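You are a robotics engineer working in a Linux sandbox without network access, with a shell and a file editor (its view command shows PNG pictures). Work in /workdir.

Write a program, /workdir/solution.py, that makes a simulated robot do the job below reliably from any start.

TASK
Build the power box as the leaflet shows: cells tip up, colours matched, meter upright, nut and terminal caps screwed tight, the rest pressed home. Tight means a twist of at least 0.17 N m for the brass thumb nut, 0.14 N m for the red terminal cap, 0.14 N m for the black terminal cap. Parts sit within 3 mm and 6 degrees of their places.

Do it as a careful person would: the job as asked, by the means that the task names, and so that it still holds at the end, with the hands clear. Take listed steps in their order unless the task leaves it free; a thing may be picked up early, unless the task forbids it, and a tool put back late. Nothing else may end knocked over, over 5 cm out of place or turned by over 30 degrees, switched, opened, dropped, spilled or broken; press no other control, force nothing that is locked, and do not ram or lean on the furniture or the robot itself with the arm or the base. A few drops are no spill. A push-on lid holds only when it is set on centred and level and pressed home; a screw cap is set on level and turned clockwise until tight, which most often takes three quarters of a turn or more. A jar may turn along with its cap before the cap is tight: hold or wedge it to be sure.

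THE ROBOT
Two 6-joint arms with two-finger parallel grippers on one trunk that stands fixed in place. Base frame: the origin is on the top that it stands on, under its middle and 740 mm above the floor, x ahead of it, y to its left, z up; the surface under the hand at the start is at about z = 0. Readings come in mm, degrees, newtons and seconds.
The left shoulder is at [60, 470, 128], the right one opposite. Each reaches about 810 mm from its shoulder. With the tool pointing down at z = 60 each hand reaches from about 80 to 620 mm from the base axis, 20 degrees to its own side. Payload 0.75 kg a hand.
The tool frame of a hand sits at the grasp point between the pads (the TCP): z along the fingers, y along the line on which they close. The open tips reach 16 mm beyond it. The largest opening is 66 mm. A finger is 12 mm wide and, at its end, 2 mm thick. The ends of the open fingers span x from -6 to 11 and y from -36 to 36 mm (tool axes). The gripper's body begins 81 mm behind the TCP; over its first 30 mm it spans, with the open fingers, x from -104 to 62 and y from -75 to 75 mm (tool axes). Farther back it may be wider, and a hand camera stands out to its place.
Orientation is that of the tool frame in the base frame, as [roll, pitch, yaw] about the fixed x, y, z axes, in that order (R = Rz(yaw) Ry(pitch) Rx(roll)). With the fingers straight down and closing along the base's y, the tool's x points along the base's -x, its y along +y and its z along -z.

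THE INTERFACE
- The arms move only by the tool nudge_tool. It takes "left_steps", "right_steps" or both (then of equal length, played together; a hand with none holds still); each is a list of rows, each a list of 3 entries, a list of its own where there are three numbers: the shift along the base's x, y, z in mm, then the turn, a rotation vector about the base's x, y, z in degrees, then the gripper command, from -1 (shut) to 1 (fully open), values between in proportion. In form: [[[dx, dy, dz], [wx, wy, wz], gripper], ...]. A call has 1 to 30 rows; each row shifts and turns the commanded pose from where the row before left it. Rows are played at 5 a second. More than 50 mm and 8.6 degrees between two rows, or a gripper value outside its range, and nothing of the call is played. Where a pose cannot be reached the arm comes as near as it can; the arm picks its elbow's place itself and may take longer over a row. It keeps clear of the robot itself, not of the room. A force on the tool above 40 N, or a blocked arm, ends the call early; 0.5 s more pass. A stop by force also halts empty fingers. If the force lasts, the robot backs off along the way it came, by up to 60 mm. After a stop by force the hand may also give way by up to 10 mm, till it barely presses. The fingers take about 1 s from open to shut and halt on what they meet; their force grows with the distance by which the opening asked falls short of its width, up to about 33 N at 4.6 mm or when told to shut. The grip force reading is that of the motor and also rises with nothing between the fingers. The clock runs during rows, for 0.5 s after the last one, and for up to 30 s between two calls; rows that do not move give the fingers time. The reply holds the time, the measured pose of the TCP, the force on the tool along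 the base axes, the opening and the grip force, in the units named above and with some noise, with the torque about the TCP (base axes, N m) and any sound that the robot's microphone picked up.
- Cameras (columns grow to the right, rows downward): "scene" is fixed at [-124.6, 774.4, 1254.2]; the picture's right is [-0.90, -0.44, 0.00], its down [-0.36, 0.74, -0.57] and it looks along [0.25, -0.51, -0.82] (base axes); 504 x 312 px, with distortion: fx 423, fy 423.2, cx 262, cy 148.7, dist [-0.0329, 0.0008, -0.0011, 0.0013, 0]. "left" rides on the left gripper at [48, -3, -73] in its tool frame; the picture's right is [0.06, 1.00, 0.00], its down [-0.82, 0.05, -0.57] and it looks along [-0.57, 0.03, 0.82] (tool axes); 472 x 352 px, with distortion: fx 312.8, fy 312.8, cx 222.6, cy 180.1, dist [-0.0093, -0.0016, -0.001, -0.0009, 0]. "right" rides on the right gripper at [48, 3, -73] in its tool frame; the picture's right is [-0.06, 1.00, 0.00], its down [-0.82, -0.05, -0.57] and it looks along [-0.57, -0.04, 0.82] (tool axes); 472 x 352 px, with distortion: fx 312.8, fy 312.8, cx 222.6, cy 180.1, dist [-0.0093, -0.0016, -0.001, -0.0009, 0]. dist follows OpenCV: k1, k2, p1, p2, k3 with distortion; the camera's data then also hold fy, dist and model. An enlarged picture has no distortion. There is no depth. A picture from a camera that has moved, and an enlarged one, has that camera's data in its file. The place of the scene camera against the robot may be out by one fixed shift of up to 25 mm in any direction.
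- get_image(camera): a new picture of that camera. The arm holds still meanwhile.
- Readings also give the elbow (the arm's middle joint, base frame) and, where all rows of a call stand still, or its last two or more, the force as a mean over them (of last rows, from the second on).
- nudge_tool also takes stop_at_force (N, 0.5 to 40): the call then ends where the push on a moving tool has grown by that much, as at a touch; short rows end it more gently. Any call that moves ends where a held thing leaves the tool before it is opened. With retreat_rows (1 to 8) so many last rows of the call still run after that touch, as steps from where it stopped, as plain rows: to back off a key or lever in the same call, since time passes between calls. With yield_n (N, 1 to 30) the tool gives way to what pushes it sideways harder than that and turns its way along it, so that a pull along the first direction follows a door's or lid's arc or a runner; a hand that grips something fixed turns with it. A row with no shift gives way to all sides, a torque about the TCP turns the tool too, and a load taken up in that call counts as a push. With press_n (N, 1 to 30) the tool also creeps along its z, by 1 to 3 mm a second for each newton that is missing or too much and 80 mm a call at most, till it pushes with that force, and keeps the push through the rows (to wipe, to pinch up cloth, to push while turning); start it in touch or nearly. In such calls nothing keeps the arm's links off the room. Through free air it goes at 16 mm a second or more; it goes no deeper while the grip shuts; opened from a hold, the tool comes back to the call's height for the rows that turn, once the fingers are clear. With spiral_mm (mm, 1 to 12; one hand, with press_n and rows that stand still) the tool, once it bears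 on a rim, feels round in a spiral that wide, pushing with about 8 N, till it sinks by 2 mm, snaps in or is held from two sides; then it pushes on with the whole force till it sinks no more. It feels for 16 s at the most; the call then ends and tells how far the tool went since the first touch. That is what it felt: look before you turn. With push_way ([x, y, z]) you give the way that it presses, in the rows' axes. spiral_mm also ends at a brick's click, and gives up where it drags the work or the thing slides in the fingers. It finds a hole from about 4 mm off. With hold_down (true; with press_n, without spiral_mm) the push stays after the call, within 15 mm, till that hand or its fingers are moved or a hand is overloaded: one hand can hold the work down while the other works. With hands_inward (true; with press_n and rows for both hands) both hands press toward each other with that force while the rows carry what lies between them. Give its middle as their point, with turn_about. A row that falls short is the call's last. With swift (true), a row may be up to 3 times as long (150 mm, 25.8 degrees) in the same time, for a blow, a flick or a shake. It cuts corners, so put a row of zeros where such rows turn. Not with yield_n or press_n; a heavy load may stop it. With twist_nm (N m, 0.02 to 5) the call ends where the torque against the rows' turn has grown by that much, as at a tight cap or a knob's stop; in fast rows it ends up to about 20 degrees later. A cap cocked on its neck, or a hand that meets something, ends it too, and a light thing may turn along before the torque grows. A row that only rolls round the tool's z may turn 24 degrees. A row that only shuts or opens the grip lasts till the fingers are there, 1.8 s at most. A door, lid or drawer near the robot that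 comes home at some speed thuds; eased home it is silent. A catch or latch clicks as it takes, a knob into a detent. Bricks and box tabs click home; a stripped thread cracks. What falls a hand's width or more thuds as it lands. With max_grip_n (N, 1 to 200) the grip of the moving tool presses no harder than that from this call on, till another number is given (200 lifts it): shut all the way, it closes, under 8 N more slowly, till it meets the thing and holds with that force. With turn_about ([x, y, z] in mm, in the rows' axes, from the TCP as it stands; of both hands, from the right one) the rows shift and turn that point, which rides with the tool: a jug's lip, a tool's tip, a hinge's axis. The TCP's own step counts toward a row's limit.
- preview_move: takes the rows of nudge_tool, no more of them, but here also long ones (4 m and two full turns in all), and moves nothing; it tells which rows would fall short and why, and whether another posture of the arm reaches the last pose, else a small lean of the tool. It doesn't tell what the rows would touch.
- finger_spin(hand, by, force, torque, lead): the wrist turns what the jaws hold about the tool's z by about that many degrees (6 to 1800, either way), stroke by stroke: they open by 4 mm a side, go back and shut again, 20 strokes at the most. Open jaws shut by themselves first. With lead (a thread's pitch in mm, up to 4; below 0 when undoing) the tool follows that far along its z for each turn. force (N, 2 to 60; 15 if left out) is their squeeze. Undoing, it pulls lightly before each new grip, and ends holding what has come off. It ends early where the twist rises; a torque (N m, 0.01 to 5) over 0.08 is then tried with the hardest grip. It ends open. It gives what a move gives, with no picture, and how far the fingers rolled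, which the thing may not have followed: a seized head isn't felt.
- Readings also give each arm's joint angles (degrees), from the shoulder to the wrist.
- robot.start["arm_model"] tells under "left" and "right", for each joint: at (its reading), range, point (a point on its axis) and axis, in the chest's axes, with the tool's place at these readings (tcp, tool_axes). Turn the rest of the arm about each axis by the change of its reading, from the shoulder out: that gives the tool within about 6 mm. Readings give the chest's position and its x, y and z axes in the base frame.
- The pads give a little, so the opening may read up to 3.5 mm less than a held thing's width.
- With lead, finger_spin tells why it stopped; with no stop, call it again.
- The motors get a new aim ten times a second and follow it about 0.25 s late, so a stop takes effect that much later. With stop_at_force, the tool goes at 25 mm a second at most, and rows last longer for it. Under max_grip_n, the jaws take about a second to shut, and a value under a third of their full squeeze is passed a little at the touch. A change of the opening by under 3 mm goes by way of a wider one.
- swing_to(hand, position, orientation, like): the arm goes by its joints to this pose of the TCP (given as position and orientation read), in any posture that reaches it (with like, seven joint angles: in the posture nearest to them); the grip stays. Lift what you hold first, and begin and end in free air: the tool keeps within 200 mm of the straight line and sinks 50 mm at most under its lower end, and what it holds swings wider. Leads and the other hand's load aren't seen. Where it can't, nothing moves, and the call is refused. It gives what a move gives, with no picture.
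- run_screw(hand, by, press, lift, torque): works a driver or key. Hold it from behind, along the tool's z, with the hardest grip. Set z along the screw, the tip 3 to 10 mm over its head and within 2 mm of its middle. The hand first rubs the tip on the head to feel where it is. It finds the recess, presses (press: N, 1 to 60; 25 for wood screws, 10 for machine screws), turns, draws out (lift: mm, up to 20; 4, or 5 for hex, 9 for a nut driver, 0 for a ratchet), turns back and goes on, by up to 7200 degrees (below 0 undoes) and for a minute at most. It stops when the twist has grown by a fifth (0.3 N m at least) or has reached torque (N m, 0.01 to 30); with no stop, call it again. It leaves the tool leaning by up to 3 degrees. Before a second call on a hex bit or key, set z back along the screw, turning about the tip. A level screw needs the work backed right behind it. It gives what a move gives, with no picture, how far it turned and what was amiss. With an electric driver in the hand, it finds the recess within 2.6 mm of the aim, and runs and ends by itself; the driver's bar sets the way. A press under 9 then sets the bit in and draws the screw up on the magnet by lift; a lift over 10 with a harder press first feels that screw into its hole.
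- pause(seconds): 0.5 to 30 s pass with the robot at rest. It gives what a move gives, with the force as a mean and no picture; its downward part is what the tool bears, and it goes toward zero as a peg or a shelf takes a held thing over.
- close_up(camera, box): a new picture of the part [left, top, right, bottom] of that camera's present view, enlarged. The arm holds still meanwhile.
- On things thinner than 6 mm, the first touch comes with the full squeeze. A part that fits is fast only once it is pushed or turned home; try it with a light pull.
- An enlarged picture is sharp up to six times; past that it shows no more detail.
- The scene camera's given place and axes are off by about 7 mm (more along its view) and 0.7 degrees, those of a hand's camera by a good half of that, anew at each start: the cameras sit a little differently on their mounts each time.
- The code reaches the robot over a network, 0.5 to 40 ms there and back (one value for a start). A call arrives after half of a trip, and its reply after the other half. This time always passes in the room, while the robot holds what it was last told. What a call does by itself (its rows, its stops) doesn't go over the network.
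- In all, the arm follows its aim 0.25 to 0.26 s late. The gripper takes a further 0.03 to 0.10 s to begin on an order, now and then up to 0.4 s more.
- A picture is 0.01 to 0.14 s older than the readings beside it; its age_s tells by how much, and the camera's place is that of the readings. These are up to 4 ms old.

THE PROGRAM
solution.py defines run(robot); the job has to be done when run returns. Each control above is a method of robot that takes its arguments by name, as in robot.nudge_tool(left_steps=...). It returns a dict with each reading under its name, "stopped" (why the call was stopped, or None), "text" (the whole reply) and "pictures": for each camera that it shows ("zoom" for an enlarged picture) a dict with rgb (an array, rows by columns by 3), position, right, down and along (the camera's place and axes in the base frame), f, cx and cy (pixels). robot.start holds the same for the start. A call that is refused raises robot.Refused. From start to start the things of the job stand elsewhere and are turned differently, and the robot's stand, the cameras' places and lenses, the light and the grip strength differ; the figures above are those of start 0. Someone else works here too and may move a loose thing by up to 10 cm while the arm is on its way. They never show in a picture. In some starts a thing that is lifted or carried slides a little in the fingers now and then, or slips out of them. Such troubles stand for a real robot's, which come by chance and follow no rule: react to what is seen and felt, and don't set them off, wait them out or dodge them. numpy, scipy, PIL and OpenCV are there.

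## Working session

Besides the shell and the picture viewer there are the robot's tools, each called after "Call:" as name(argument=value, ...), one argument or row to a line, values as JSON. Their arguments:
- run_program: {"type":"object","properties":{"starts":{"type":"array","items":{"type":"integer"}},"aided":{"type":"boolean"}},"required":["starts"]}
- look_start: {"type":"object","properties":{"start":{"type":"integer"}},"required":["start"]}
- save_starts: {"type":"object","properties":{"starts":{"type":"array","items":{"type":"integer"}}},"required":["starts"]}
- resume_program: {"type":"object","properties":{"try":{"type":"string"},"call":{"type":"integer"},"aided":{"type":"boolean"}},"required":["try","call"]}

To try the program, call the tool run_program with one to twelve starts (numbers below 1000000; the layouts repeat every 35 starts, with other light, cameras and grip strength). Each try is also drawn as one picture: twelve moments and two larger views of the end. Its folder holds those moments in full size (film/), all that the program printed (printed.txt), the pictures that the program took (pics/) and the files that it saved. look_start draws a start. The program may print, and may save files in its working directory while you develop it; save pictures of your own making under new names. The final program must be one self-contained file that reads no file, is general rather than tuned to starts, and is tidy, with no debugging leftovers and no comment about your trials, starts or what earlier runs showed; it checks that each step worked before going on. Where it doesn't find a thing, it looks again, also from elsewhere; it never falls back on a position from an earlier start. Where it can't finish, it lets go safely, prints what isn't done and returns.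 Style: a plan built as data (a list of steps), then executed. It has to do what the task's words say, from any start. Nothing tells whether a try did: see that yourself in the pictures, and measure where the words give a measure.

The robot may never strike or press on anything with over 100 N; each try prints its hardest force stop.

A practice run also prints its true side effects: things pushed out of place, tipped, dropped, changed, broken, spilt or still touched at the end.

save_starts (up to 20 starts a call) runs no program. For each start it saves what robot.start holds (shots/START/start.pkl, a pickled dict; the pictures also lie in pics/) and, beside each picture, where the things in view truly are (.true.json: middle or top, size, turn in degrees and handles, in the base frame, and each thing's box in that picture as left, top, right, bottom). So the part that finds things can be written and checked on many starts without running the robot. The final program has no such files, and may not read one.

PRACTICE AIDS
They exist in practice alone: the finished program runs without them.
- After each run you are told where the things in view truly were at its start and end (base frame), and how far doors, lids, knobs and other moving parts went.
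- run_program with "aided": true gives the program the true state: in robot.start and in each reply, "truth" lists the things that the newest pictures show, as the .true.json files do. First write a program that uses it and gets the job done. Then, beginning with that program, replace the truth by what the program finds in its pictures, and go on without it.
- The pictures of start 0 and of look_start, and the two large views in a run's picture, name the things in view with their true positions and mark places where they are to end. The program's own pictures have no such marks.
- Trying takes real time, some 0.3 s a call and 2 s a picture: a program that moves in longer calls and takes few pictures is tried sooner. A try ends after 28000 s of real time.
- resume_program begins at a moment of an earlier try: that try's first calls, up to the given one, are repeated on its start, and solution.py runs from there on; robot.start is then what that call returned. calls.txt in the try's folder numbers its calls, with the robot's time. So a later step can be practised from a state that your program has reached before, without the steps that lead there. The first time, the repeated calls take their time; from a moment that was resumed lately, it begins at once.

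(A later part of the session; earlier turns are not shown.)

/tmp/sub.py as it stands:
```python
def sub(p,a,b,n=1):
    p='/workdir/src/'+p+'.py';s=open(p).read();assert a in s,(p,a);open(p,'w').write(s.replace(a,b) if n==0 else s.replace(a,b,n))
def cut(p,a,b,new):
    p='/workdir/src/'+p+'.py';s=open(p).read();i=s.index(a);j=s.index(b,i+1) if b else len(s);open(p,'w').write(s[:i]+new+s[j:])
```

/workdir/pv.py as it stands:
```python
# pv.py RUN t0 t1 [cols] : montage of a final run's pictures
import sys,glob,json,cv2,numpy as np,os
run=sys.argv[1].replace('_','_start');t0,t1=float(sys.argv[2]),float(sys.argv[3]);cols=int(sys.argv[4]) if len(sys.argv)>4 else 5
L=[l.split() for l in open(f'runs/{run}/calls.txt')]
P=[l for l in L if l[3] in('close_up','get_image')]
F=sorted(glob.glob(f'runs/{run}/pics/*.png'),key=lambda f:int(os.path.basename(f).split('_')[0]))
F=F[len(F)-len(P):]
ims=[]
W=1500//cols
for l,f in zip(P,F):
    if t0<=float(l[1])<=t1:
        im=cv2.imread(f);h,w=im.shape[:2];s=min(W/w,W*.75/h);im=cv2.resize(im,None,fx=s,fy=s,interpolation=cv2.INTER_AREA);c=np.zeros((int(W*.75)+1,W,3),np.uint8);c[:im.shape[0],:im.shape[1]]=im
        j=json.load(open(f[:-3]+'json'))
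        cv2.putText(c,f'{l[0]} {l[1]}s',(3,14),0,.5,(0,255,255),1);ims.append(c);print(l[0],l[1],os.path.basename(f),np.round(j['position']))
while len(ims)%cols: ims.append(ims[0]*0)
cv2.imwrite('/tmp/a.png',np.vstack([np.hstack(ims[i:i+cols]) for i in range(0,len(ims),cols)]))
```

```bash
cd /workdir && cat src/h_bench.py src/m_plan.py src/doc.py src/x_debug.py build.sh final.sh; cat > solution.py <<'E'
def run(robot):
    print(robot.start["text"])
E
```

```text
# ---------------------------------------------------------------- what stands on the table, and moving among it

ROBOT_BODY = np.concatenate([
    Shape(disc(0, 0, 104, 0, 30), disc(0, 0, 80, 30, 70), disc(-10, 0, 60, 70, 250), disc(-40, 0, 70, 250, 500)).cloud[::3],
    *[Shape(disc(x, y, 200, 0, 20), disc(x, y, 130, 20, 150)).cloud[::2] for x, y, _ in SHOULDER.values()]])


class Bench:
    def __init__(self, arms):
        self.arms, self.things = arms, []
        self.clutter, self.doubtful = np.zeros((0, 3)), np.zeros((0, 3))
        self.low, self.high = np.array([-120.0, -570.0]), np.array([700.0, 700.0])

    def named(self, name):
        return [thing for thing in self.things if thing.kind.name == name]

    def standing(self, *without):
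        held = [arm.held for arm in self.arms if arm.held]
        return [thing for thing in self.things if thing not in without and thing not in held and thing.carrier not in held]

    def bodies(self, *without):
        return [(thing.shape, thing.T) for thing in self.standing(*without)]

    def cloud(self, *without):
        clouds = [apply(T, shape.cloud) for shape, T in self.bodies(*without)]
        return np.concatenate([ROBOT_BODY, self.clutter, *clouds]).astype(np.float32)

    def clear_around(self, thing, margin):
        """Forgets the unknown clutter next to a part, which is most likely the part itself."""
        level = self.clutter * [1, 1, 0] + thing.middle * EZ
        self.clutter = self.clutter[thing.shape.distance(apply(inv(thing.T), level)) > margin]

    def elbow_room(self, thing):
        return norm(self.cloud(thing) - thing.middle - 15 * EZ).min()

    def floors(self, view, pixel):
        """The heights at which a part that shows at a pixel may rest, the likeliest first."""
        eye, ray, place = view.camera[:3, 3], view.rays([pixel]), view.on_level(pixel, 20)
        large = [(shape, T) for shape, T in self.bodies() if shape.radius > 45 and shape is not TRAY]
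        top = eye[2] + render(large, eye, ray)[0][0] * ray[0, 2]
        for tray in self.named("tray"):
            edge, holder = TRAY.distance(apply(inv(tray.T), [[*place[:2], tray.T[2, 3] + z] for z in (2.5, 16)]))
            if edge < 0:
                return [5] if holder > 4 else [5, 20]
        return [0] if top < 0 else [0, 20, 35] if top < 40 else [0, top]

    def uneven(self, place):
        return any(shape.distance(apply(inv(T), [place]))[0] < 35 for shape, T in self.bodies() if shape in (TRAY, BASE))

    def indoors(self, points):
        """How far points keep from the walls."""
        return np.minimum(points[..., :2] - self.low, self.high - points[..., :2]).min(-1)

    def room(self, cloud, tool, opening, load=None):
        """The least distance, up to 30 mm, between the gripper with its load (shape, hold) and the cloud."""
        lowest = lowest_point(tool, load)
        near = cloud[(cloud[:, 2] > lowest - 30) & (np.abs(cloud[:, 0] - tool[0, 3]) < 240)
                     & (np.abs(cloud[:, 1] - tool[1, 3]) < 240)]
        local = apply(inv(tool), near)
        room = gripper_distance(local, opening).min(initial=30.0)
        if load:
            local = apply(inv(load[1]), local)
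            room = load[0].distance(local[norm(local - load[0].middle) < load[0].radius + 30]).min(initial=room)
        return room

    def arm_room(self, cloud, arm, q):
        elbow, wrist, _ = links(arm.hand, q)
        tool, high = arm.tool_at(q), cloud[cloud[:, 2] > wrist[2] - 75]
        along = np.clip((high - wrist) @ unit(elbow - wrist), 0, FOREARM)
        forearm = norm(high - wrist - np.outer(along, unit(elbow - wrist))).min(initial=99.0) - 45
        walls, floor = self.indoors(apply(tool, BODY_CORNERS)).min(), lowest_point(tool, arm.load) + 5
        return min(self.room(cloud, tool, max(arm.opening, arm.grip), arm.load), forearm, walls, floor, trunk_room(tool))

    def travel(self, arm, goal, rest=0, first=()):
        """Takes the arm to a joint position, over whatever stands in the way."""
        for other in self.arms:
            if other is not arm and not other.parked and goal is not arm.home:
                self.travel(other, other.home)
        if not arm.held and arm.grip < arm.opening - 5 and lowest_point(arm.tool) < 150:
            arm.open(arm.grip)
        cloud, start = self.cloud(), first[-1] if len(first) else arm.q
        ends = [(arm.tool_at(q), self.arm_room(cloud, arm, q)) for q in (arm.q, goal)]
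        choices = []
        for swerve, level in itertools.product((0, 20, 40), (0, 70, 100, 130, 160, 190, 230, 290)):
            up, down = [start, *raised(arm, start, level)], [goal, *raised(arm, goal, level)]
            detour = [(up[-1] + down[-1]) / 2 + np.eye(6)[0] * swerve * arm.side] if swerve else []
            stations = [*first, *up[1:], *detour, *down[::-1]]
            aims = np.vstack([arm.q, arm.timetable(stations), goal])
            slack = np.inf
            for q in np.vstack([(aims[:-2] + aims[1:-1] + aims[2:]) / 3, (aims[:-2] + aims[1:-1]) / 2]):
                tool = arm.tool_at(q)
                need = min(18, *(room - 4 + 0.3 * norm(tool[:2, 3] - T[:2, 3]) for T, room in ends))
                slack = min(slack, self.arm_room(cloud, arm, q) - need)
                if slack < -14:
                    break
            choices.append((slack - swerve / 10, stations))
            if slack >= 0:
                break
        slack, stations = max(choices, key=lambda choice: choice[0])
        LOG("  travel", arm.hand, goal, "level", level, swerve, "slack", slack)  #DBG
        if slack < -14:
            raise Failed(f"no free way for the {arm.hand} arm")
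        arm.parked = False
        arm.follow(stations, 0.6 if arm.held else 1.0, rest)
        arm.parked = goal is arm.home

    def hover(self, arm, tool, least):
        """The nearest pose, at least so far from a tool pose and with a free way to it, that is well clear of everything:
        over it with a load, and else behind it."""
        cloud, way = self.cloud(), EZ if arm.held else -tool[:3, 2]
        poses = [shift(*(way * distance)) @ tool for distance in np.arange(least, least + 130, 10)]
        poses = poses[:1] + [T for T in poses[1:] if arm.leeway(arm.joints_for(T)) > -4]
        rooms = np.minimum([self.room(cloud, T, max(arm.opening * bool(arm.held), arm.grip), arm.load) for T in poses], 10)
        barred = np.minimum.accumulate(rooms) < (-np.inf if arm.held else min(rooms[0] - 1, 4))
        return poses[rooms[~barred].argmax()]


def lowest_point(tool, load=None):
    points = [TIP_CORNERS, BODY_CORNERS] + ([apply(load[1], load[0].corners)] if load else [])
    return (np.concatenate(points) @ tool[2, :3]).min() + tool[2, 3]


def raised(arm, q, level):
    """Joint positions that lift the tool from q till its lowest point is at a level, leaning it if need be."""
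    tool, stations = arm.tool_at(q), []
    height = level - lowest_point(tool, arm.load)
    outward = arm.outward(tool[:3, 3])
    leans = np.array([about(rot(outward * lean), tool[:3, 3]) @ tool for lean in sorted(range(-30, 60, 3), key=abs)])
    for up in np.linspace(0, height, int(height / 45) + 2)[1:] if height > 3 else ():
        options = arm.joints_for(shift(z=up) @ leans)
        stations += list(options[(arm.leeway(options) > -4) & (np.abs(options - q).max(1) < 90)][:1])
    return stations


# ---------------------------------------------------------------- the plan

# Each part goes onto the base or the hood, at a place in that one's frame, by a guided way of some depth.
# It snaps home, or is screwed on by about so many turns up to a twist in N m, or just sits there.
Step = namedtuple("Step", "part onto place depth snaps turns twist", defaults=(False, 0, 0.0))

PLAN = [
    *[Step("cell", "base", (x, y, 20), 17.5) for x, y in CELL_PLACES],
    Step("plate", "base", (-51, 0, 85), 21),
    Step("nut", "base", (-51, 0, 93), 13, turns=6, twist=0.17),
    *[Step(f"{name} fuse", "base", (x, -27, 21), 11, snaps=True) for name, (x, _) in FUSE_PLACES.items()],
    *[Step("relay", "base", (x, 26, 22), 10, snaps=True) for x in (11, 44)],
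    Step("charger", "base", (80, 0, 20), 12, snaps=True),
    Step("hood", "base", (0, 0, 12), 8, snaps=True),
    Step("knob", "hood", (36, 0, 104), 12, snaps=True),
    Step("outlet", "hood", (74, -28, 90), 14, snaps=True),
    Step("meter", "hood", (74, 28, 90), 14, snaps=True),
    Step("red cap", "hood", (-70, -30, 107), 12, turns=4, twist=0.14),
    Step("black cap", "hood", (-70, 30, 107), 12, turns=4, twist=0.14),
]


def run(robot):
    builder, done = Builder(robot), 0
    try:
        builder.persist(builder.prepare)
        for step in PLAN:
            builder.carry_out(step)
            done += 1
        builder.persist(builder.finish)
        unheard = builder.unheard + builder.open_catches()
        print("The power box is built" + (f", but {unheard} of its catches were not heard to take." if unheard > 0 else "."))
    except TROUBLES as trouble:
        print(f"Stopped: {trouble}. Not done: " + ", ".join([step.part for step in PLAN[done:]] + ["the last press on the hood"]))
    try:
        builder.persist(builder.stand_back)
    except TROUBLES as trouble:
        print(f"The hands could not be taken back: {trouble}.")
"""Builds the power box.

The parts are found by fitting models of their shapes to the pictures. PLAN, at the end of this file, lists the steps.
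For each one the part is taken (by way of the table if it needs another grip), measured in the fingers, felt into its
place, and pressed or screwed home. Pictures, the twist and the sounds of the catches tell whether that worked.
"""
import time,pickle,re
np.set_printoptions(suppress=True,precision=2,linewidth=200)
DBG=dict(calls=0,t=0,views=0,quiet=False)
class Capped(BaseException): pass
def LOG(*a):
    if DBG['quiet']: return
    with open('log.txt','a') as f: print('%4d %6.1f'%(DBG['calls'],DBG['t']),*[round(float(x),2) if isinstance(x,float) else x for x in a],file=f)
def TRACE(arm,control,arguments):
    DBG['calls']+=1;DBG['t']=arm.reply['t']
    if DBG['calls']>DBG.get('cap',1e9): LOG('CAPPED');raise Capped
    extra=[l for l in arm.reply['text'].split('\n') if l.strip() and 'joints allow' not in l and not re.match(r'(t|left_[a-z_ ]+|right_[a-z_ ]+|chest \w+):',l)]
    with open('trace.pkl','ab') as f: pickle.dump(dict(call=DBG['calls'],hand=arm.hand,control=control,args=arguments,aim=arm.aim.copy(),q=arm.q.copy(),held=arm.held and arm.held.kind.name,tag=DBG.get('tag'),reply={k:v for k,v in arm.reply.items() if k not in('pictures','truth')}),f)
    a={k:(len(v) if k.endswith('steps') else v) for k,v in arguments.items()}
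    LOG('      >',control[:6],a,arm.tool[:3,3],'F',arm.force,'M',arm.reply[arm.hand+'_torque'],'w',arm.opening,arm.reply[arm.hand+'_grasp_force'],'STOP '+arm.reply['stopped'] if arm.reply['stopped'] else '',' / '.join(extra)[:400])
def KEEP(arm,view):
    DBG['calls']+=1;view.number=DBG['views'];DBG['views']+=1
    with open('views.pkl','ab') as f:
        pickle.dump(dict(png=cv2.imencode('.png',view.rgb)[1],f=view.f,cx=view.centre[0]+PIXEL_ORIGIN,cy=view.centre[1]+PIXEL_ORIGIN,right=view.read[:3,0],down=view.read[:3,1],along=view.read[:3,2],position=view.read[:3,3],q=view.q,opening=view.opening,hand=arm.hand,errors=arm.errors.copy(),given=arm.given_mount,bias=arm.bias,reading=view.reading,call=DBG['calls'],tag=DBG.get('tag')),f)
def PS(T):
    return '[%.1f %.1f %.1f | %.1f %.1f %.1f]'%(*T[:3,3],*Rotation.from_matrix(T[:3,:3]).as_euler('xyz',degrees=True))
import warnings;warnings.filterwarnings('ignore','Gimbal')
def FIT(view,kind,T):
    if DBG['quiet']: return
    with open('fits.pkl','ab') as f: pickle.dump((view.number,kind.name,T),f)
def wrap(a, period=360.0): return (a + period / 2) % period - period / 2
#!/bin/bash
# dev build: build.sh tail.py
cd /workdir; cat src/head.py src/x_debug.py src/[a-m]_*.py src/x_truth.py $1 > solution.py; python3 -m py_compile solution.py
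#!/bin/bash
cd /workdir; cat src/doc.py src/head.py src/[a-m]_*.py | grep -v '#DBG' > solution.py; python3 -m py_compile solution.py && ./py names.py; wc solution.py
```

Call:
resume_program(
  try="048_start401",
  call=454,
)

```text
start 401: the program ran to its end; ended at 476 s after 0 calls; force stops 0; side effects: pb bus is still touched; picture: runs/049_start401/film.png
truly, at the start (base frame, mm): power box base middle [345.0, -16.0, 53.0], turned 84.0 degrees; battery cell middle [381.0, 127.0, 33.0], turned -99.0 degrees; battery cell middle [155.0, 70.0, 33.0], turned -21.0 degrees; battery cell middle [165.0, 238.0, 33.0], turned -164.0 degrees; battery cell middle [194.0, 365.0, 33.0], turned 122.0 degrees; battery cell middle [310.0, 378.0, 33.0], turned -103.0 degrees; contact plate middle [238.0, -216.0, 14.0], turned -91.0 degrees; brass thumb nut middle [269.0, -479.0, 8.0], turned 48.0 degrees; red fuse middle [149.0, 140.0, 17.0], turned -42.0 degrees; blue fuse middle [476.0, 194.0, 17.0], turned -153.0 degrees; yellow fuse middle [369.0, 209.0, 22.0], turned -68.0 degrees; relay middle [184.0, 313.0, 18.0], turned 112.0 degrees; relay middle [231.0, 79.0, 18.0], turned -149.0 degrees; finned charger middle [477.0, 85.0, 8.0], turned -172.0 degrees; power box hood middle [519.0, -324.0, 68.0], turned 23.0 degrees; volt meter middle [147.0, -300.0, 13.0], turned -38.0 degrees
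truly, at the end (base frame, mm): power box base middle [345.0, -16.0, 53.0], turned 84.0 degrees; battery cell middle [363.0, -95.0, 53.0], turned -59.0 degrees; battery cell middle [310.0, -89.0, 53.0], turned -165.0 degrees; contact plate middle [340.0, -66.0, 105.0], turned -96.0 degrees; brass thumb nut middle [269.0, -479.0, 8.0], turned 48.0 degrees; red fuse middle [149.0, 140.0, 17.0], turned -42.0 degrees; blue fuse middle [476.0, 194.0, 17.0], turned -153.0 degrees; yellow fuse middle [369.0, 209.0, 22.0], turned -68.0 degrees; relay middle [184.0, 313.0, 18.0], turned 112.0 degrees; relay middle [231.0, 79.0, 18.0], turned -149.0 degrees; finned charger middle [477.0, 85.0, 8.0], turned -172.0 degrees; power box hood middle [519.0, -324.0, 68.0], turned 23.0 degrees; volt meter middle [147.0, -300.0, 13.0], turned -38.0 degrees; charging outlet middle [158.0, 8.0, 13.0], turned -74.0 degrees; switch knob middle [200.0, -107.0, 9.0], turned -129.0 degrees; red terminal cap middle [466.0, -80.0, 10.0], turned 146.0 degrees
t: 475.5
left_position: [375.9, 418.3, 282.0]
left_orientation: [173.2, 15.2, 88.2]
left_force: [5.2, 0.4, 0.7]
left_torque: [0.09, -0.1, 0.0]
left_opening: 21.9
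left_grasp_force: 0.1
left_joint angles: [-0.2, -11.9, 0.0, 94.4, 15.3, 91.0, -90.0]
left_elbow: [56.0, 469.8, 433.9]
right_position: [341.9, -65.3, 121.5]
right_orientation: [179.0, 2.7, -96.4]
right_force: [-2.9, -4.6, 0.6]
right_torque: [0.13, -0.04, 0.01]
right_opening: 59.5
right_grasp_force: 29.8
right_joint angles: [54.3, 27.3, 0.0, 71.6, 2.2, 79.3, -29.8]
right_elbow: [171.1, -315.0, 366.9]
right joints allow a turn about the tool's z of: [200.0, -140.0]
chest position: [0.2, -0.1, 128.0]
chest axes: [[1.0, 0.0, 0.0], [0.0, 1.0, 0.0], [0.0, 0.0, 1.0]]
```

Call:
resume_program(
  try="048_start401",
  call=455,
)

```text
start 401: the program ran to its end; ended at 476 s after 0 calls; force stops 0; side effects: pb bus is still touched; picture: runs/050_start401/film.png
truly, at the start (base frame, mm): power box base middle [345.0, -16.0, 53.0], turned 84.0 degrees; battery cell middle [381.0, 127.0, 33.0], turned -99.0 degrees; battery cell middle [155.0, 70.0, 33.0], turned -21.0 degrees; battery cell middle [165.0, 238.0, 33.0], turned -164.0 degrees; battery cell middle [194.0, 365.0, 33.0], turned 122.0 degrees; battery cell middle [310.0, 378.0, 33.0], turned -103.0 degrees; contact plate middle [238.0, -216.0, 14.0], turned -91.0 degrees; brass thumb nut middle [269.0, -479.0, 8.0], turned 48.0 degrees; red fuse middle [149.0, 140.0, 17.0], turned -42.0 degrees; blue fuse middle [476.0, 194.0, 17.0], turned -153.0 degrees; yellow fuse middle [369.0, 209.0, 22.0], turned -68.0 degrees; relay middle [184.0, 313.0, 18.0], turned 112.0 degrees; relay middle [231.0, 79.0, 18.0], turned -149.0 degrees; finned charger middle [477.0, 85.0, 8.0], turned -172.0 degrees; power box hood middle [519.0, -324.0, 68.0], turned 23.0 degrees; volt meter middle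 [147.0, -300.0, 13.0], turned -38.0 degrees
truly, at the end (base frame, mm): power box base middle [345.0, -16.0, 53.0], turned 84.0 degrees; battery cell middle [363.0, -95.0, 53.0], turned -59.0 degrees; battery cell middle [315.0, -37.0, 53.0], turned -130.0 degrees; battery cell middle [310.0, -89.0, 53.0], turned -165.0 degrees; battery cell middle [366.0, -69.0, 53.0], turned -80.0 degrees; battery cell middle [369.0, -43.0, 53.0], turned -21.0 degrees; battery cell middle [313.0, -64.0, 53.0], turned -121.0 degrees; contact plate middle [339.0, -67.0, 93.0], turned -96.0 degrees; brass thumb nut middle [269.0, -479.0, 8.0], turned 48.0 degrees; red fuse middle [149.0, 140.0, 17.0], turned -42.0 degrees; blue fuse middle [476.0, 194.0, 17.0], turned -153.0 degrees; yellow fuse middle [369.0, 209.0, 22.0], turned -68.0 degrees; relay middle [184.0, 313.0, 18.0], turned 112.0 degrees; relay middle [231.0, 79.0, 18.0], turned -149.0 degrees; finned charger middle [477.0, 85.0, 8.0], turned -172.0 degrees; power box hood middle [519.0, -324.0, 68.0], turned 23.0 degrees
t: 476.4
left_position: [375.8, 418.3, 282.0]
left_orientation: [173.2, 15.2, 88.2]
left_force: [5.0, 0.4, 0.6]
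left_torque: [0.09, -0.09, 0.0]
left_opening: 21.9
left_grasp_force: 0.1
left_joint angles: [-0.2, -11.9, 0.0, 94.4, 15.3, 91.0, -90.0]
left_elbow: [56.0, 469.8, 433.9]
right_position: [340.4, -66.6, 109.5]
right_orientation: [179.0, 2.6, -96.4]
right_force: [4.1, 5.6, 3.9]
right_torque: [-0.15, 0.24, 0.0]
right_opening: 59.5
right_grasp_force: 29.8
right_joint angles: [54.3, 27.3, 0.0, 73.8, 2.2, 77.1, -29.8]
right_elbow: [171.1, -315.0, 366.9]
right joints allow a turn about the tool's z of: [200.0, -140.0]
chest position: [0.2, -0.1, 128.0]
chest axes: [[1.0, 0.0, 0.0], [0.0, 1.0, 0.0], [0.0, 0.0, 1.0]]
```

```bash
cd /workdir && cat src/x_truth.py; cat sub.py; ls /tmp/tail*.py; tail -n 30 /tmp/tail*.py | head -150
```

```text
NAMES={'power box base':'base','power box hood':'hood','battery cell':'cell','contact plate':'plate','brass thumb nut':'nut','finned charger':'charger','switch knob':'knob','charging outlet':'outlet','volt meter':'meter','red terminal cap':'red cap','black terminal cap':'black cap'}
def thing_from_truth(t):
    k=KINDS.get(NAMES.get(t['name'],t['name']))
    if k is None: return None
    R=rz(t['yaw'])@ry(t['tilt']);return Thing(k,pose(R,np.array(t['centre'])-R@k.shape.middle-[0,0,.5*(k.shape.high[2]%2>.5)]))
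def dev_leaflet():
    return np.array([(495+z*.4,y,z) for y in range(-230,260,14) for z in range(0,260,14)],float)
class Spy:
    """keeps the newest truth"""
    def __init__(s,robot): s.robot=robot;s.start=robot.start;s.Refused=robot.Refused;DBG['truth']=robot.start.get('truth',[]);DBG['all']={}
    def __getattr__(s,n):
        def f(**k):
            r=getattr(s.robot,n)(**k)
            if r.get('truth'):
                DBG['truth']=r['truth']
                for t in r['truth']: DBG['all'][t['name'],tuple(t['centre'])]=t
            return r
        return f
def TRUTH(arm,thing,carrier,place):
    arm and arm.look();T=[(thing_from_truth(t),t) for t in DBG['truth']]
    c=[x for x in T if x[0] and x[0].kind is carrier.kind];m=[x for x in T if x[0] and x[0].kind is thing.kind]
    if c and m:
        d=[(apply(inv(c[0][0].T),x[0].middle)-place-thing.shape.middle,x[1]) for x in m];d=min(d,key=lambda x:norm(x[0]))
        LOG('  TRUTH',thing.kind.name,d[0],'yaw',d[1]['yaw'],'tilt',d[1]['tilt'],d[1]['foot_top_z'],'carrier',c[0][1]['centre'],c[0][1]['yaw'])
def WITNESS(site,arm,tag):
    o=[a for a in site.bench.arms if a is not arm][0];thing=arm.held or site.thing
    if DBG.get('witness'):
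        DBG['tag']='w'+tag;v=o.look(apply(site.frame,thing.shape.middle*.5),280 if thing.shape is HOOD else 170);DBG['tag']=None
        FIT(v,site.carrier.kind,site.carrier.T);FIT(v,thing.kind,arm.tool@arm.hold if arm.held else thing.T);LOG('  witness',tag,v.number)
    TRUTH(None,thing,site.carrier,site.step.place)
def dev_run(robot,run=None,call=None,upto=99,skip=0,hook=None,spare=550):
    import resource
    try: return dev_run2(robot,run,call,upto,skip,hook,spare)
    except Capped: print('capped')
    finally: LOG('USAGE',resource.getrusage(0).ru_maxrss//1000,'MB',time.process_time())
def dev_run2(robot,run,call,upto,skip,hook,spare):
    if run: B,first=dev_resume(robot,run,call)
    else: B=Builder(Spy(robot));B.prepare();first=skip
    c0=DBG['calls'];DBG['cap']=c0+spare
    if hook: hook(B)
    for i,step in list(enumerate(PLAN))[first:upto]:
        CHECKPOINT(B,i);LOG('=====',i,step.part);DBG['cap']=min(DBG['calls']+450,c0+spare+60*(i-first+1))
        try: B.carry_out(step)
        except Failed as e:
            LOG('GAVE UP',e);print('gave up',step.part,e);return B
        except Exception:
            import traceback;LOG('CRASH',traceback.format_exc());print('crash',step.part,traceback.format_exc()[-300:])
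            try: B.recover(None)
            except Exception: return B
            if step.part in('hood','plate'): return B
    CHECKPOINT(B,99);DBG['cap']+=100
    if upto>20: B.persist(B.finish)
    B.persist(B.stand_back);LOG('END',B.heard,B.unheard)
    return B
def ROLL(B):
    if not DBG.get('truth') or not B.sites: return
    B.arms[0].robot.get_image(camera='scene');DBG['calls']+=1
    T=[(thing_from_truth(t),t) for t in DBG['truth']];T=[x for x in T if x[0]];out=[]
    for s in B.sites:
        c=[x for x in T if x[0].kind is s.carrier.kind];m=[x for x in T if x[0].kind is s.kind]
        if c and m:
            d,t=min(((apply(inv(c[0][0].T),x[0].middle)-s.step.place-s.kind.shape.middle,x[1]) for x in m),key=lambda x:norm(x[0]))
            if (norm(d)>2.4 or t['tilt']>3) and not (norm(d)>24 and s.kind.name in('cell','relay')): out.append((s.step.part,d.round(1).tolist(),t['tilt']))
    if out: LOG('ROLL',out)
def CHECKPOINT(B,i):
    if i in (8,11,14,15,99): ROLL(B)
    T=B.bench.things;ix=lambda t:None if t is None else T.index(t);arrays=lambda o:{k:v for k,v in vars(o).items() if isinstance(v,np.ndarray)}
    d=dict(step=i,calls=DBG['calls'],things=[{**{k:v for k,v in vars(t).items() if k not in('shape',)},'kind':t.kind.name,'carrier':ix(t.carrier)} for t in T],
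        arms=[{**{k:v for k,v in vars(a).items() if k not in('robot','lens','reply','heard')},'held':ix(a.held)} for a in B.arms],bench=arrays(B.bench),scout=arrays(B.scout),heard=list(B.heard),unheard=B.unheard,
        sites=[(PLAN.index(s.step),ix(s.thing),B.arms.index(s.fitter),s.grasp) for s in B.sites])
    with open('states.pkl','ab') as f: pickle.dump(d,f)
def each(path):
    try:
        f=open(path,'rb')
        while True: yield pickle.load(f)
    except (EOFError,FileNotFoundError): return
def dev_resume(robot,run,call):
    robot=Spy(robot);st=dict(robot.start)
    if 'left_position' not in st: st=robot.pause(seconds=.5);DBG['calls']+=1
    st['pictures']={h:robot.get_image(camera=h)['pictures'][h] for h in HANDS};robot.start=st;DBG['calls']+=2+call
    B=Builder(robot)
    d=[d for d in each(f'/workdir/runs/{run}/states.pkl') if d['calls']<=call][-1]
    T=B.bench.things=[Thing(KINDS[t['kind']],t['own']) for t in d['things']];get=lambda i:None if i is None else T[i]
    for t,s in zip(T,d['things']): vars(t).update(s,kind=t.kind,carrier=get(s['carrier']))
    for a,s in zip(B.arms,d['arms']): vars(a).update(s,held=get(s['held']));a.note(st)
    vars(B.bench).update(d['bench']);vars(B.scout).update(d['scout'])
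    B.heard[:]=d['heard'];B.unheard=d['unheard']
    for i,t,a,g in d['sites']:
        s=Site(B.handler,PLAN[i]);s.thing,s.arm,s.fitter,s.grasp=T[t],B.arms[a],B.arms[a],g;B.sites.append(s)
    return B,d['step']
def TELL(arm,*names):
    arm.look();LOG('  TELL',[(t['name'][-6:],t['centre'],t['yaw'],t['tilt'],t['foot_top_z']) for t in DBG['truth'] if any(n in t['name'] for n in names)])
def sub(p,a,b,n=1):
    p='/workdir/src/'+p.replace('src/','').replace('.py','')+'.py';s=open(p).read();assert a in s,(p,a);open(p,'w').write(s.replace(a,b) if n==0 else s.replace(a,b,n))
def cut(p,a,b,new):
    p='/workdir/src/'+p.replace('src/','').replace('.py','')+'.py';s=open(p).read();i=s.index(a);j=s.index(b,i+1) if b else len(s);open(p,'w').write(s[:i]+new+s[j:])
/tmp/tail.py
/tmp/tail1.py
==> /tmp/tail.py <==
def run(robot):
    def hook(B):
        for t in B.bench.named('cell'):
            if t.T[2,2]<.5: t.plain=False
    dev_run(robot,'046_start311',333,6,hook=hook)

==> /tmp/tail1.py <==
def run(robot):
    def tell(tag):
        r=robot.get_image(camera='scene')
        print(tag,r.get('right_position'),[(t['centre'],t['yaw'],t['tilt']) for t in r['truth'] if 'hood' in t['name']])
    tell('start')
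    for d in each('/workdir/runs/039_start266/trace.pkl'):
        if 700<=d['call']<=709:
            k=[k for k in d['args'] if k.endswith('steps')][0];rows=d['args'][k]
            n=30 if d['call']!=708 else 5
            for i in range(0,len(rows),n):
                robot.nudge_tool(**{k:rows[i:i+n]});tell((d['call'],i))
```

Call:
resume_program(
  try="048_start401",
  call=456,
)

```text
start 401: the program ran to its end; ended at 478 s after 0 calls; force stops 0; side effects: pb bus is still touched; picture: runs/051_start401/film.png
truly, at the start (base frame, mm): power box base middle [345.0, -16.0, 53.0], turned 84.0 degrees; battery cell middle [381.0, 127.0, 33.0], turned -99.0 degrees; battery cell middle [155.0, 70.0, 33.0], turned -21.0 degrees; battery cell middle [165.0, 238.0, 33.0], turned -164.0 degrees; battery cell middle [194.0, 365.0, 33.0], turned 122.0 degrees; battery cell middle [310.0, 378.0, 33.0], turned -103.0 degrees; contact plate middle [238.0, -216.0, 14.0], turned -91.0 degrees; brass thumb nut middle [269.0, -479.0, 8.0], turned 48.0 degrees; red fuse middle [149.0, 140.0, 17.0], turned -42.0 degrees; blue fuse middle [476.0, 194.0, 17.0], turned -153.0 degrees; yellow fuse middle [369.0, 209.0, 22.0], turned -68.0 degrees; relay middle [184.0, 313.0, 18.0], turned 112.0 degrees; relay middle [231.0, 79.0, 18.0], turned -149.0 degrees; finned charger middle [477.0, 85.0, 8.0], turned -172.0 degrees; power box hood middle [519.0, -324.0, 68.0], turned 23.0 degrees; volt meter middle [147.0, -300.0, 13.0], turned -38.0 degrees
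truly, at the end (base frame, mm): power box base middle [345.0, -16.0, 53.0], turned 84.0 degrees; battery cell middle [363.0, -95.0, 53.0], turned -59.0 degrees; battery cell middle [315.0, -37.0, 53.0], turned -130.0 degrees; battery cell middle [310.0, -89.0, 53.0], turned -165.0 degrees; battery cell middle [366.0, -69.0, 53.0], turned -80.0 degrees; battery cell middle [369.0, -43.0, 53.0], turned -21.0 degrees; battery cell middle [313.0, -64.0, 53.0], turned -121.0 degrees; contact plate middle [339.0, -66.0, 93.0], turned -96.0 degrees; brass thumb nut middle [269.0, -479.0, 8.0], turned 48.0 degrees; red fuse middle [149.0, 140.0, 17.0], turned -42.0 degrees; blue fuse middle [476.0, 194.0, 17.0], turned -153.0 degrees; yellow fuse middle [369.0, 209.0, 22.0], turned -68.0 degrees; relay middle [184.0, 313.0, 18.0], turned 112.0 degrees; relay middle [231.0, 79.0, 18.0], turned -149.0 degrees; finned charger middle [477.0, 85.0, 8.0], turned -172.0 degrees; power box hood middle [519.0, -324.0, 68.0], turned 23.0 degrees
t: 477.6
left_position: [375.8, 418.3, 282.0]
left_orientation: [173.1, 15.2, 88.2]
left_force: [4.8, 0.4, 0.5]
left_mean force: [4.59, -0.35, 0.35]
left_torque: [0.09, -0.08, 0.01]
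left_opening: 21.9
left_grasp_force: 0.0
left_joint angles: [-0.2, -12.0, 0.0, 94.4, 15.3, 91.0, -90.0]
left_elbow: [56.0, 470.0, 434.0]
right_position: [340.3, -66.2, 108.9]
right_orientation: [179.0, 2.8, -96.4]
right_force: [4.5, 7.7, 2.4]
right_mean force: [5.34, 8.02, 2.46]
right_torque: [-0.32, 0.13, 0.01]
right_opening: 59.5
right_grasp_force: 29.7
right_joint angles: [54.3, 27.3, 0.0, 73.9, 2.2, 76.8, -29.8]
right_elbow: [171.0, -315.0, 367.0]
right joints allow a turn about the tool's z of: [200.0, -140.0]
chest position: [0.2, -0.1, 128.0]
chest axes: [[1.0, 0.0, 0.0], [0.0, 1.0, 0.0], [0.0, 0.0, 1.0]]
```

```bash
cd /workdir && cp bak/final_048.py solution.py && cat fin.py dev.py | head -120; cat runs/048_start405/printed.txt; wc -l runs/048_start4*/calls.txt
```

```text
exec(open('/workdir/dev.py').read())
class Dummy: gains=np.ones(3)
def final_views(run,calls):
    run=run.replace('_','_start')
    L=[l.split() for l in open(f'/workdir/runs/{run}/calls.txt')]
    P=[int(l[0]) for l in L if l[3] in('close_up','get_image')]
    F=sorted(glob.glob(f'/workdir/runs/{run}/pics/*.png'),key=lambda f:int(os.path.basename(f).split('_')[0]));F=F[len(F)-len(P):]
    out=[]
    for c,f in zip(P,F):
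        if c in calls:
            d=json.load(open(f[:-3]+'json'));d['rgb']=cv2.imread(f)[...,::-1];v=View(d);v.number=c;v.arm=Dummy();out.append(v)
    return out
def paints_img(ch): return np.array(PAINTS+[(255,0,255)],np.uint8)[ch.paints]
def adopted(run,calls,arm,opening=66):
    V=final_views(run,calls)
    for v in V: v.arm=arm;v.opening=opening;v.reading=ik(arm.hand,arm.bias@v.read@inv(arm.given_mount));arm.adopt(v)
    return V
import pickle,time,json,glob,os,sys
from PIL import Image
from plot import panel,grid
for f in ['head','x_debug']+sorted(os.path.basename(p)[:-3] for p in glob.glob('/workdir/src/[a-m]_*.py')):
    exec(compile(open(os.environ.get('SRC','/workdir/src')+f'/{f}.py').read(),f'src/{f}.py','exec'))
DBG['quiet']=True
def load_views(run,tags=None):
    out=[];f=open(f'/workdir/runs/{run}/views.pkl','rb');n=-1
    while True:
        try: d=pickle.load(f)
        except EOFError: return out
        n+=1
        if tags and not (d['tag'] in tags if not callable(tags) else tags(d,n)): continue
        d['rgb']=cv2.imdecode(d['png'],1);v=View(d);v.number=n
        for k in('q','opening','hand','errors','given','call','tag'): setattr(v,k,d[k])
        v.bias=d.get('bias',np.eye(4));v.reading=d.get('reading',d['q'])
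        v.arm=arm_of(v);v.arm.adopt(v);out.append(v)
def arm_of(v):
    a=Arm.__new__(Arm);a.hand=v.hand;a.errors=v.errors.copy();a.given_mount=v.given;a.bias=v.bias;a.q=v.q;a.opening=v.opening;a.side=1 if v.hand=='left' else -1;a.held=a.hold=None;a.grip=66;return a
def truth(n):
    seen={}
    for c in ['scene','left','right']:
        for t in json.load(open(f'/workdir/shots/{n if os.path.exists(f"/workdir/shots/{n}") else n%35}/pics/000_{c}.true.json'))['things']: seen[(t['name'],tuple(t['centre']))]=t
    return list(seen.values())
def sheet(ims,cols,out='/tmp/a.png',w=None):
    h=max(i.shape[0] for i in ims);ww=max(i.shape[1] for i in ims)
    M=np.zeros((h*((len(ims)+cols-1)//cols),ww*cols,3),np.uint8)
    for k,i in enumerate(ims): M[h*(k//cols):h*(k//cols)+i.shape[0],ww*(k%cols):ww*(k%cols)+i.shape[1]]=i
    if w: M=cv2.resize(M,None,fx=w/M.shape[1],fy=w/M.shape[1],interpolation=cv2.INTER_AREA)
    Image.fromarray(M).save(out)
def draw(view,shape,T,img=None,k=1,others=(),text=None,gamma=.7):
    if img is None: img=cv2.resize((255*(view.rgb/255.)**gamma).astype(np.uint8),None,fx=k,fy=k)
    if text: cv2.putText(img,text,(3,14),0,.5,(255,255,0),1,cv2.LINE_AA)
    if shape is None: return img
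    o=outline_of(view,shape,T,others,pitch=5)
    if len(o.points)==0: return img
    for p,s in zip((o.pixels(T)[0]+.5)*k-.5,o.signed):
        cv2.circle(img,(int(p[0]*16),int(p[1]*16)),10,(0,255,255) if s else (255,0,255),-1,cv2.LINE_AA,4)
    return img
S11=[0,1,2,3,4,7,10,14,20,27,29,30]
def bundle(build,par,free,obs,iters=8,reach=(8,6,4,4,3,3,3,3),sig=3.,priors=None):
    """obs: list of [views,T]"""
    par=dict(par);p0=dict(par);T0=[o[1].copy() for o in obs]
    for it in range(iters):
        rc=reach[min(it,len(reach)-1)]
        sh=build(**par);n=len(free);N=n+6*len(obs)
        shs=[build(**{**par,k:par[k]+1e-4}) for k in free]
        H=np.zeros((N,N));g=np.zeros(N);sc=[]
        for i,ob in enumerate(obs):
            vs,T=ob
            for v in vs:
                o=outline_of(v,sh,T,pitch=5)
                if len(o.points)<5: continue
                eye=apply(inv(T),v.camera[:3,3]);sp=1.5 ** round(math.log(max(5/v.scale(apply(T,sh.middle)),0.7),1.5))
                allp=sh.edges(eye,sp)[1]
                from scipy.spatial import cKDTree
                idx=cKDTree(allp).query(o.points)[1]
                at,nrm,place,worth=o.seek(T,rc);w=max(.8,rc*.35)
                share=worth*np.exp(-.5*(place/w)**2);share*=(o.weight/(share.sum(1)+.25))[:,None]/w**2
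                J=np.zeros((len(at),N))
                J[:,n+6*i:n+6*i+6]=edge_slopes(v,apply(T,o.points),nrm,apply(T,sh.middle))
                for j,s2 in enumerate(shs):
                    e=s2.edges(eye,sp)[1]
                    if len(e)==len(allp): J[:,j]=np.sum((v.project(apply(T,e[idx]))-at)*nrm,1)/1e-4
                J[np.abs(J)>500]=0
                H+=J.T@(J*share.sum(1)[:,None]);g+=J.T@np.sum(share*place,1)
                sc.append(o.weight@np.max(worth*np.exp(-.5*(place/1.3)**2),1)/o.weight.sum())
            P=spread(30,10) if priors is None else priors
            s_=slice(n+6*i,n+6*i+6);H[s_,s_]+=P;g[s_]+=P@change_between(T,T0[i],sh.middle)
        for j,k in enumerate(free): H[j,j]+=1/sig**2;g[j]+=(p0[k]-par[k])/sig**2
        d=np.linalg.solve(H,g)
        for j,k in enumerate(free): par[k]+=d[j]
        for i,ob in enumerate(obs): ob[1]=moved(ob[1],sh.middle,d[n+6*i:n+6*i+6])
    sd=np.sqrt(np.diag(np.linalg.inv(H)))
    print('score %.2f'%np.mean(sc),' '.join(f'{k}={par[k]:.1f}' for j,k in enumerate(free)))
    return par
def defaults(f):
    import inspect
    return {k:v.default for k,v in inspect.signature(f).parameters.items()}
def fits(run): return {(n,k):T for n,k,T in each(f'/workdir/runs/{run}/fits.pkl')}
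def show(run,numbers,cols=3,k=1,w=None,ret=False,overlay=True):
    F=fits(run) if os.path.exists(f'/workdir/runs/{run}/fits.pkl') else {};ims=[]
    for v in load_views(run,lambda d,n:n in numbers):
        im=draw(v,None,None,k=k,text=f'{run[4:]} #{v.number} {v.tag}')
        for (n,name),T in F.items():
            if n==v.number and overlay: draw(v,KINDS[name].shape,T,im,k=k)
        ims.append(im)
    if ret: return ims
    sheet(ims,cols,w=w)
def flat(v,T,z,half=20,k=10,gridstep=5):
    g=np.arange(-half*k,half*k)/k;X,Y=np.meshgrid(g,-g)
    im=sample((255*(v.rgb/255.)**.7).astype(np.uint8),v.project(apply(T,np.dstack([X,Y,X*0+z]))))
    for a in range(0,2*half*k,gridstep*k):
        for b in range(0,2*half*k,gridstep*k): cv2.circle(im,(a,b),2 if a==b==half*k else 1,(255,0,255),-1)
    return im
exec(open('/workdir/src/x_truth.py').read())
S14=[0,1,3,4,5,6,8,9,10,11]
def scene_data(run):
    """calibrated full views of the untouched table, and the true things"""
    s=int(run.split('start')[1])
    if run.startswith('011'):
        V=[v for v in load_views(run,['survey','finger']) if v.f<400];E=dict(zip(HANDS,pickle.load(open('cal11.pkl','rb'))[s][0]))
    else:
The power box is built.
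  1081 runs/048_start400/calls.txt
  1219 runs/048_start401/calls.txt
  1001 runs/048_start402/calls.txt
  1062 runs/048_start403/calls.txt
  1207 runs/048_start404/calls.txt
  1297 runs/048_start405/calls.txt
  1000 runs/048_start406/calls.txt
  1049 runs/048_start407/calls.txt
   984 runs/048_start408/calls.txt
   998 runs/048_start409/calls.txt
  1049 runs/048_start410/calls.txt
  1335 runs/048_start411/calls.txt
 13282 total
```

View /workdir/runs/048_start405/film.png

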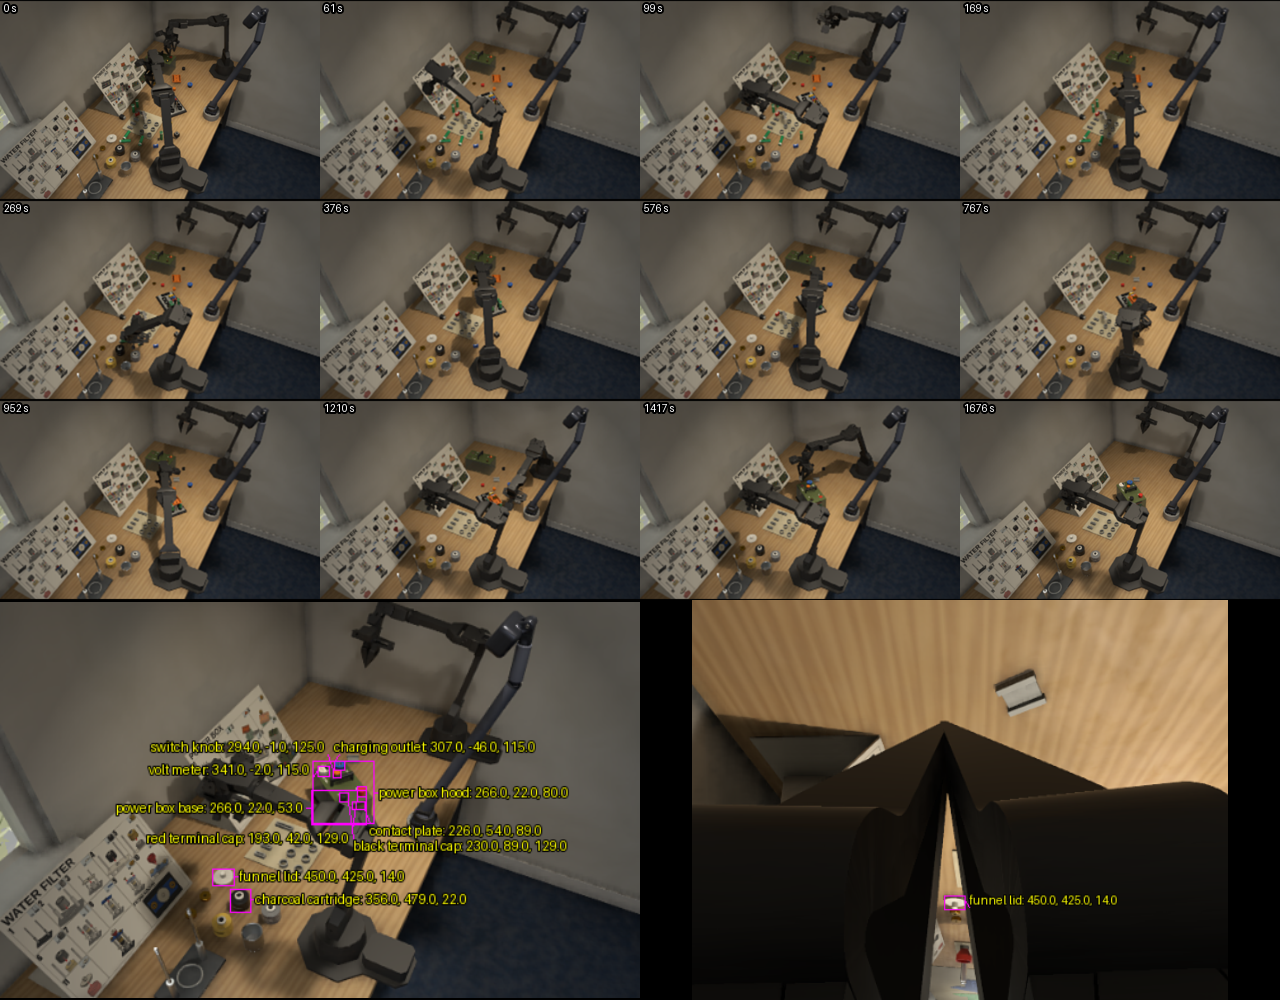

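```bash
cd /workdir && awk '$2>200 && $2<345' runs/048_start405/calls.txt | awk '{printf "%s:%s:%s ", $1,$2,substr($4,1,1)}'; echo; ./py pv.py 048_405 225 330 6 | awk '{printf "%s | ", $0}'
```

```text
180:200.3:n 181:200.3:c 182:200.3:c 183:201.2:n 184:202.1:n 185:202.1:c 186:202.4:c 187:203.1:n 188:203.9:n 189:204.6:n 190:205.3:n 191:206.7:n 192:207.6:n 193:208.5:n 194:209.5:n 195:210.2:n 196:210.2:c 197:210.4:c 198:211.4:n 199:212.9:n 200:212.9:c 201:213.0:c 202:215.2:n 203:215.2:c 204:218.6:n 205:218.6:c 206:221.4:n 207:221.4:c 208:227.1:n 209:227.1:c 210:228.1:n 211:229.4:n 212:230.2:n 213:230.2:c 214:231.2:n 215:235.6:n 216:235.6:c 217:236.7:n 218:236.8:c 219:236.8:c 220:237.7:n 221:239.2:n 222:239.2:c 223:239.5:c 224:240.3:n 225:241.0:n 226:241.7:n 227:243.1:n 228:244.0:n 229:244.9:n 230:245.7:n 231:245.7:c 232:245.9:c 233:247.2:n 234:248.7:n 235:248.8:c 236:248.8:c 237:251.4:n 238:251.5:c 239:253.6:n 240:253.7:c 241:258.6:n 242:258.6:c 243:268.8:n 244:268.8:c 245:269.7:n 246:271.0:n 247:271.0:c 248:272.2:n 249:278.9:n 250:281.2:n 251:281.2:c 252:282.6:n 253:282.6:c 254:282.7:c 255:283.6:n 256:285.1:n 257:285.1:c 258:285.4:c 259:286.2:n 260:286.9:n 261:288.2:n 262:289.2:n 263:290.1:n 264:291.0:n 265:291.8:n 266:291.8:c 267:292.1:c 268:293.0:n 269:294.6:n 270:294.6:c 271:294.6:c 272:297.9:n 273:298.0:c 274:300.7:n 275:300.8:c 276:305.1:n 277:305.1:c 278:317.9:n 279:317.9:c 280:318.9:n 281:320.2:n 282:321.0:n 283:321.0:c 284:322.0:n 285:328.7:n 286:330.4:n 287:330.4:c 288:331.8:n 289:331.8:c 290:331.9:c 291:332.7:n 292:334.2:n 293:334.3:c 294:334.5:c 295:335.3:n 296:336.0:n 297:337.4:n 298:338.3:n 299:339.2:n 300:340.2:n 301:340.9:n 302:340.9:c 303:341.2:c 304:342.5:n 305:344.1:n 306:344.1:c 307:344.1:c 
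209 227.1 236_zoom.png [445. 166. 188.] | 213 230.2 240_zoom.png [442. 169. 147.] | 216 235.6 243_zoom.png [182.  91. 265.] | 218 236.8 245_zoom.png [181.  92. 241.] | 219 236.8 246_zoom.png [181.  92. 241.] | 222 239.2 250_zoom.png [182.  91. 193.] | 223 239.5 251_zoom.png [182.  91. 193.] | 231 245.7 259_zoom.png [181.  90. 170.] | 232 245.9 260_zoom.png [181.  90. 170.] | 235 248.8 263_zoom.png [184.  89. 215.] | 236 248.8 264_zoom.png [184.  89. 215.] | 238 251.5 266_zoom.png [276. 363. 340.] | 240 253.7 269_zoom.png [130. 138. 287.] | 242 258.6 271_zoom.png [387. 229. 294.] | 244 268.8 274_zoom.png [260. 479.  98.] | 247 271.0 277_zoom.png [263. 462.  67.] | 251 281.2 281_zoom.png [134.  71. 251.] | 253 282.6 283_zoom.png [133.  70. 222.] | 254 282.7 284_zoom.png [133.  70. 222.] | 257 285.1 288_zoom.png [132.  71. 175.] | 258 285.4 289_zoom.png [132.  71. 175.] | 266 291.8 297_zoom.png [133.  69. 153.] | 267 292.1 298_zoom.png [133.  69. 153.] | 270 294.6 301_zoom.png [ 98.  85. 173.] | 271 294.6 302_zoom.png [ 98.  85. 173.] | 273 298.0 304_zoom.png [371. 351. 343.] | 275 300.8 307_zoom.png [108. 310. 285.] | 277 305.1 309_zoom.png [249. 123. 290.] | 279 317.9 312_zoom.png [378. 483. 102.] | 283 321.0 316_zoom.png [379. 465.  64.] | 
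```

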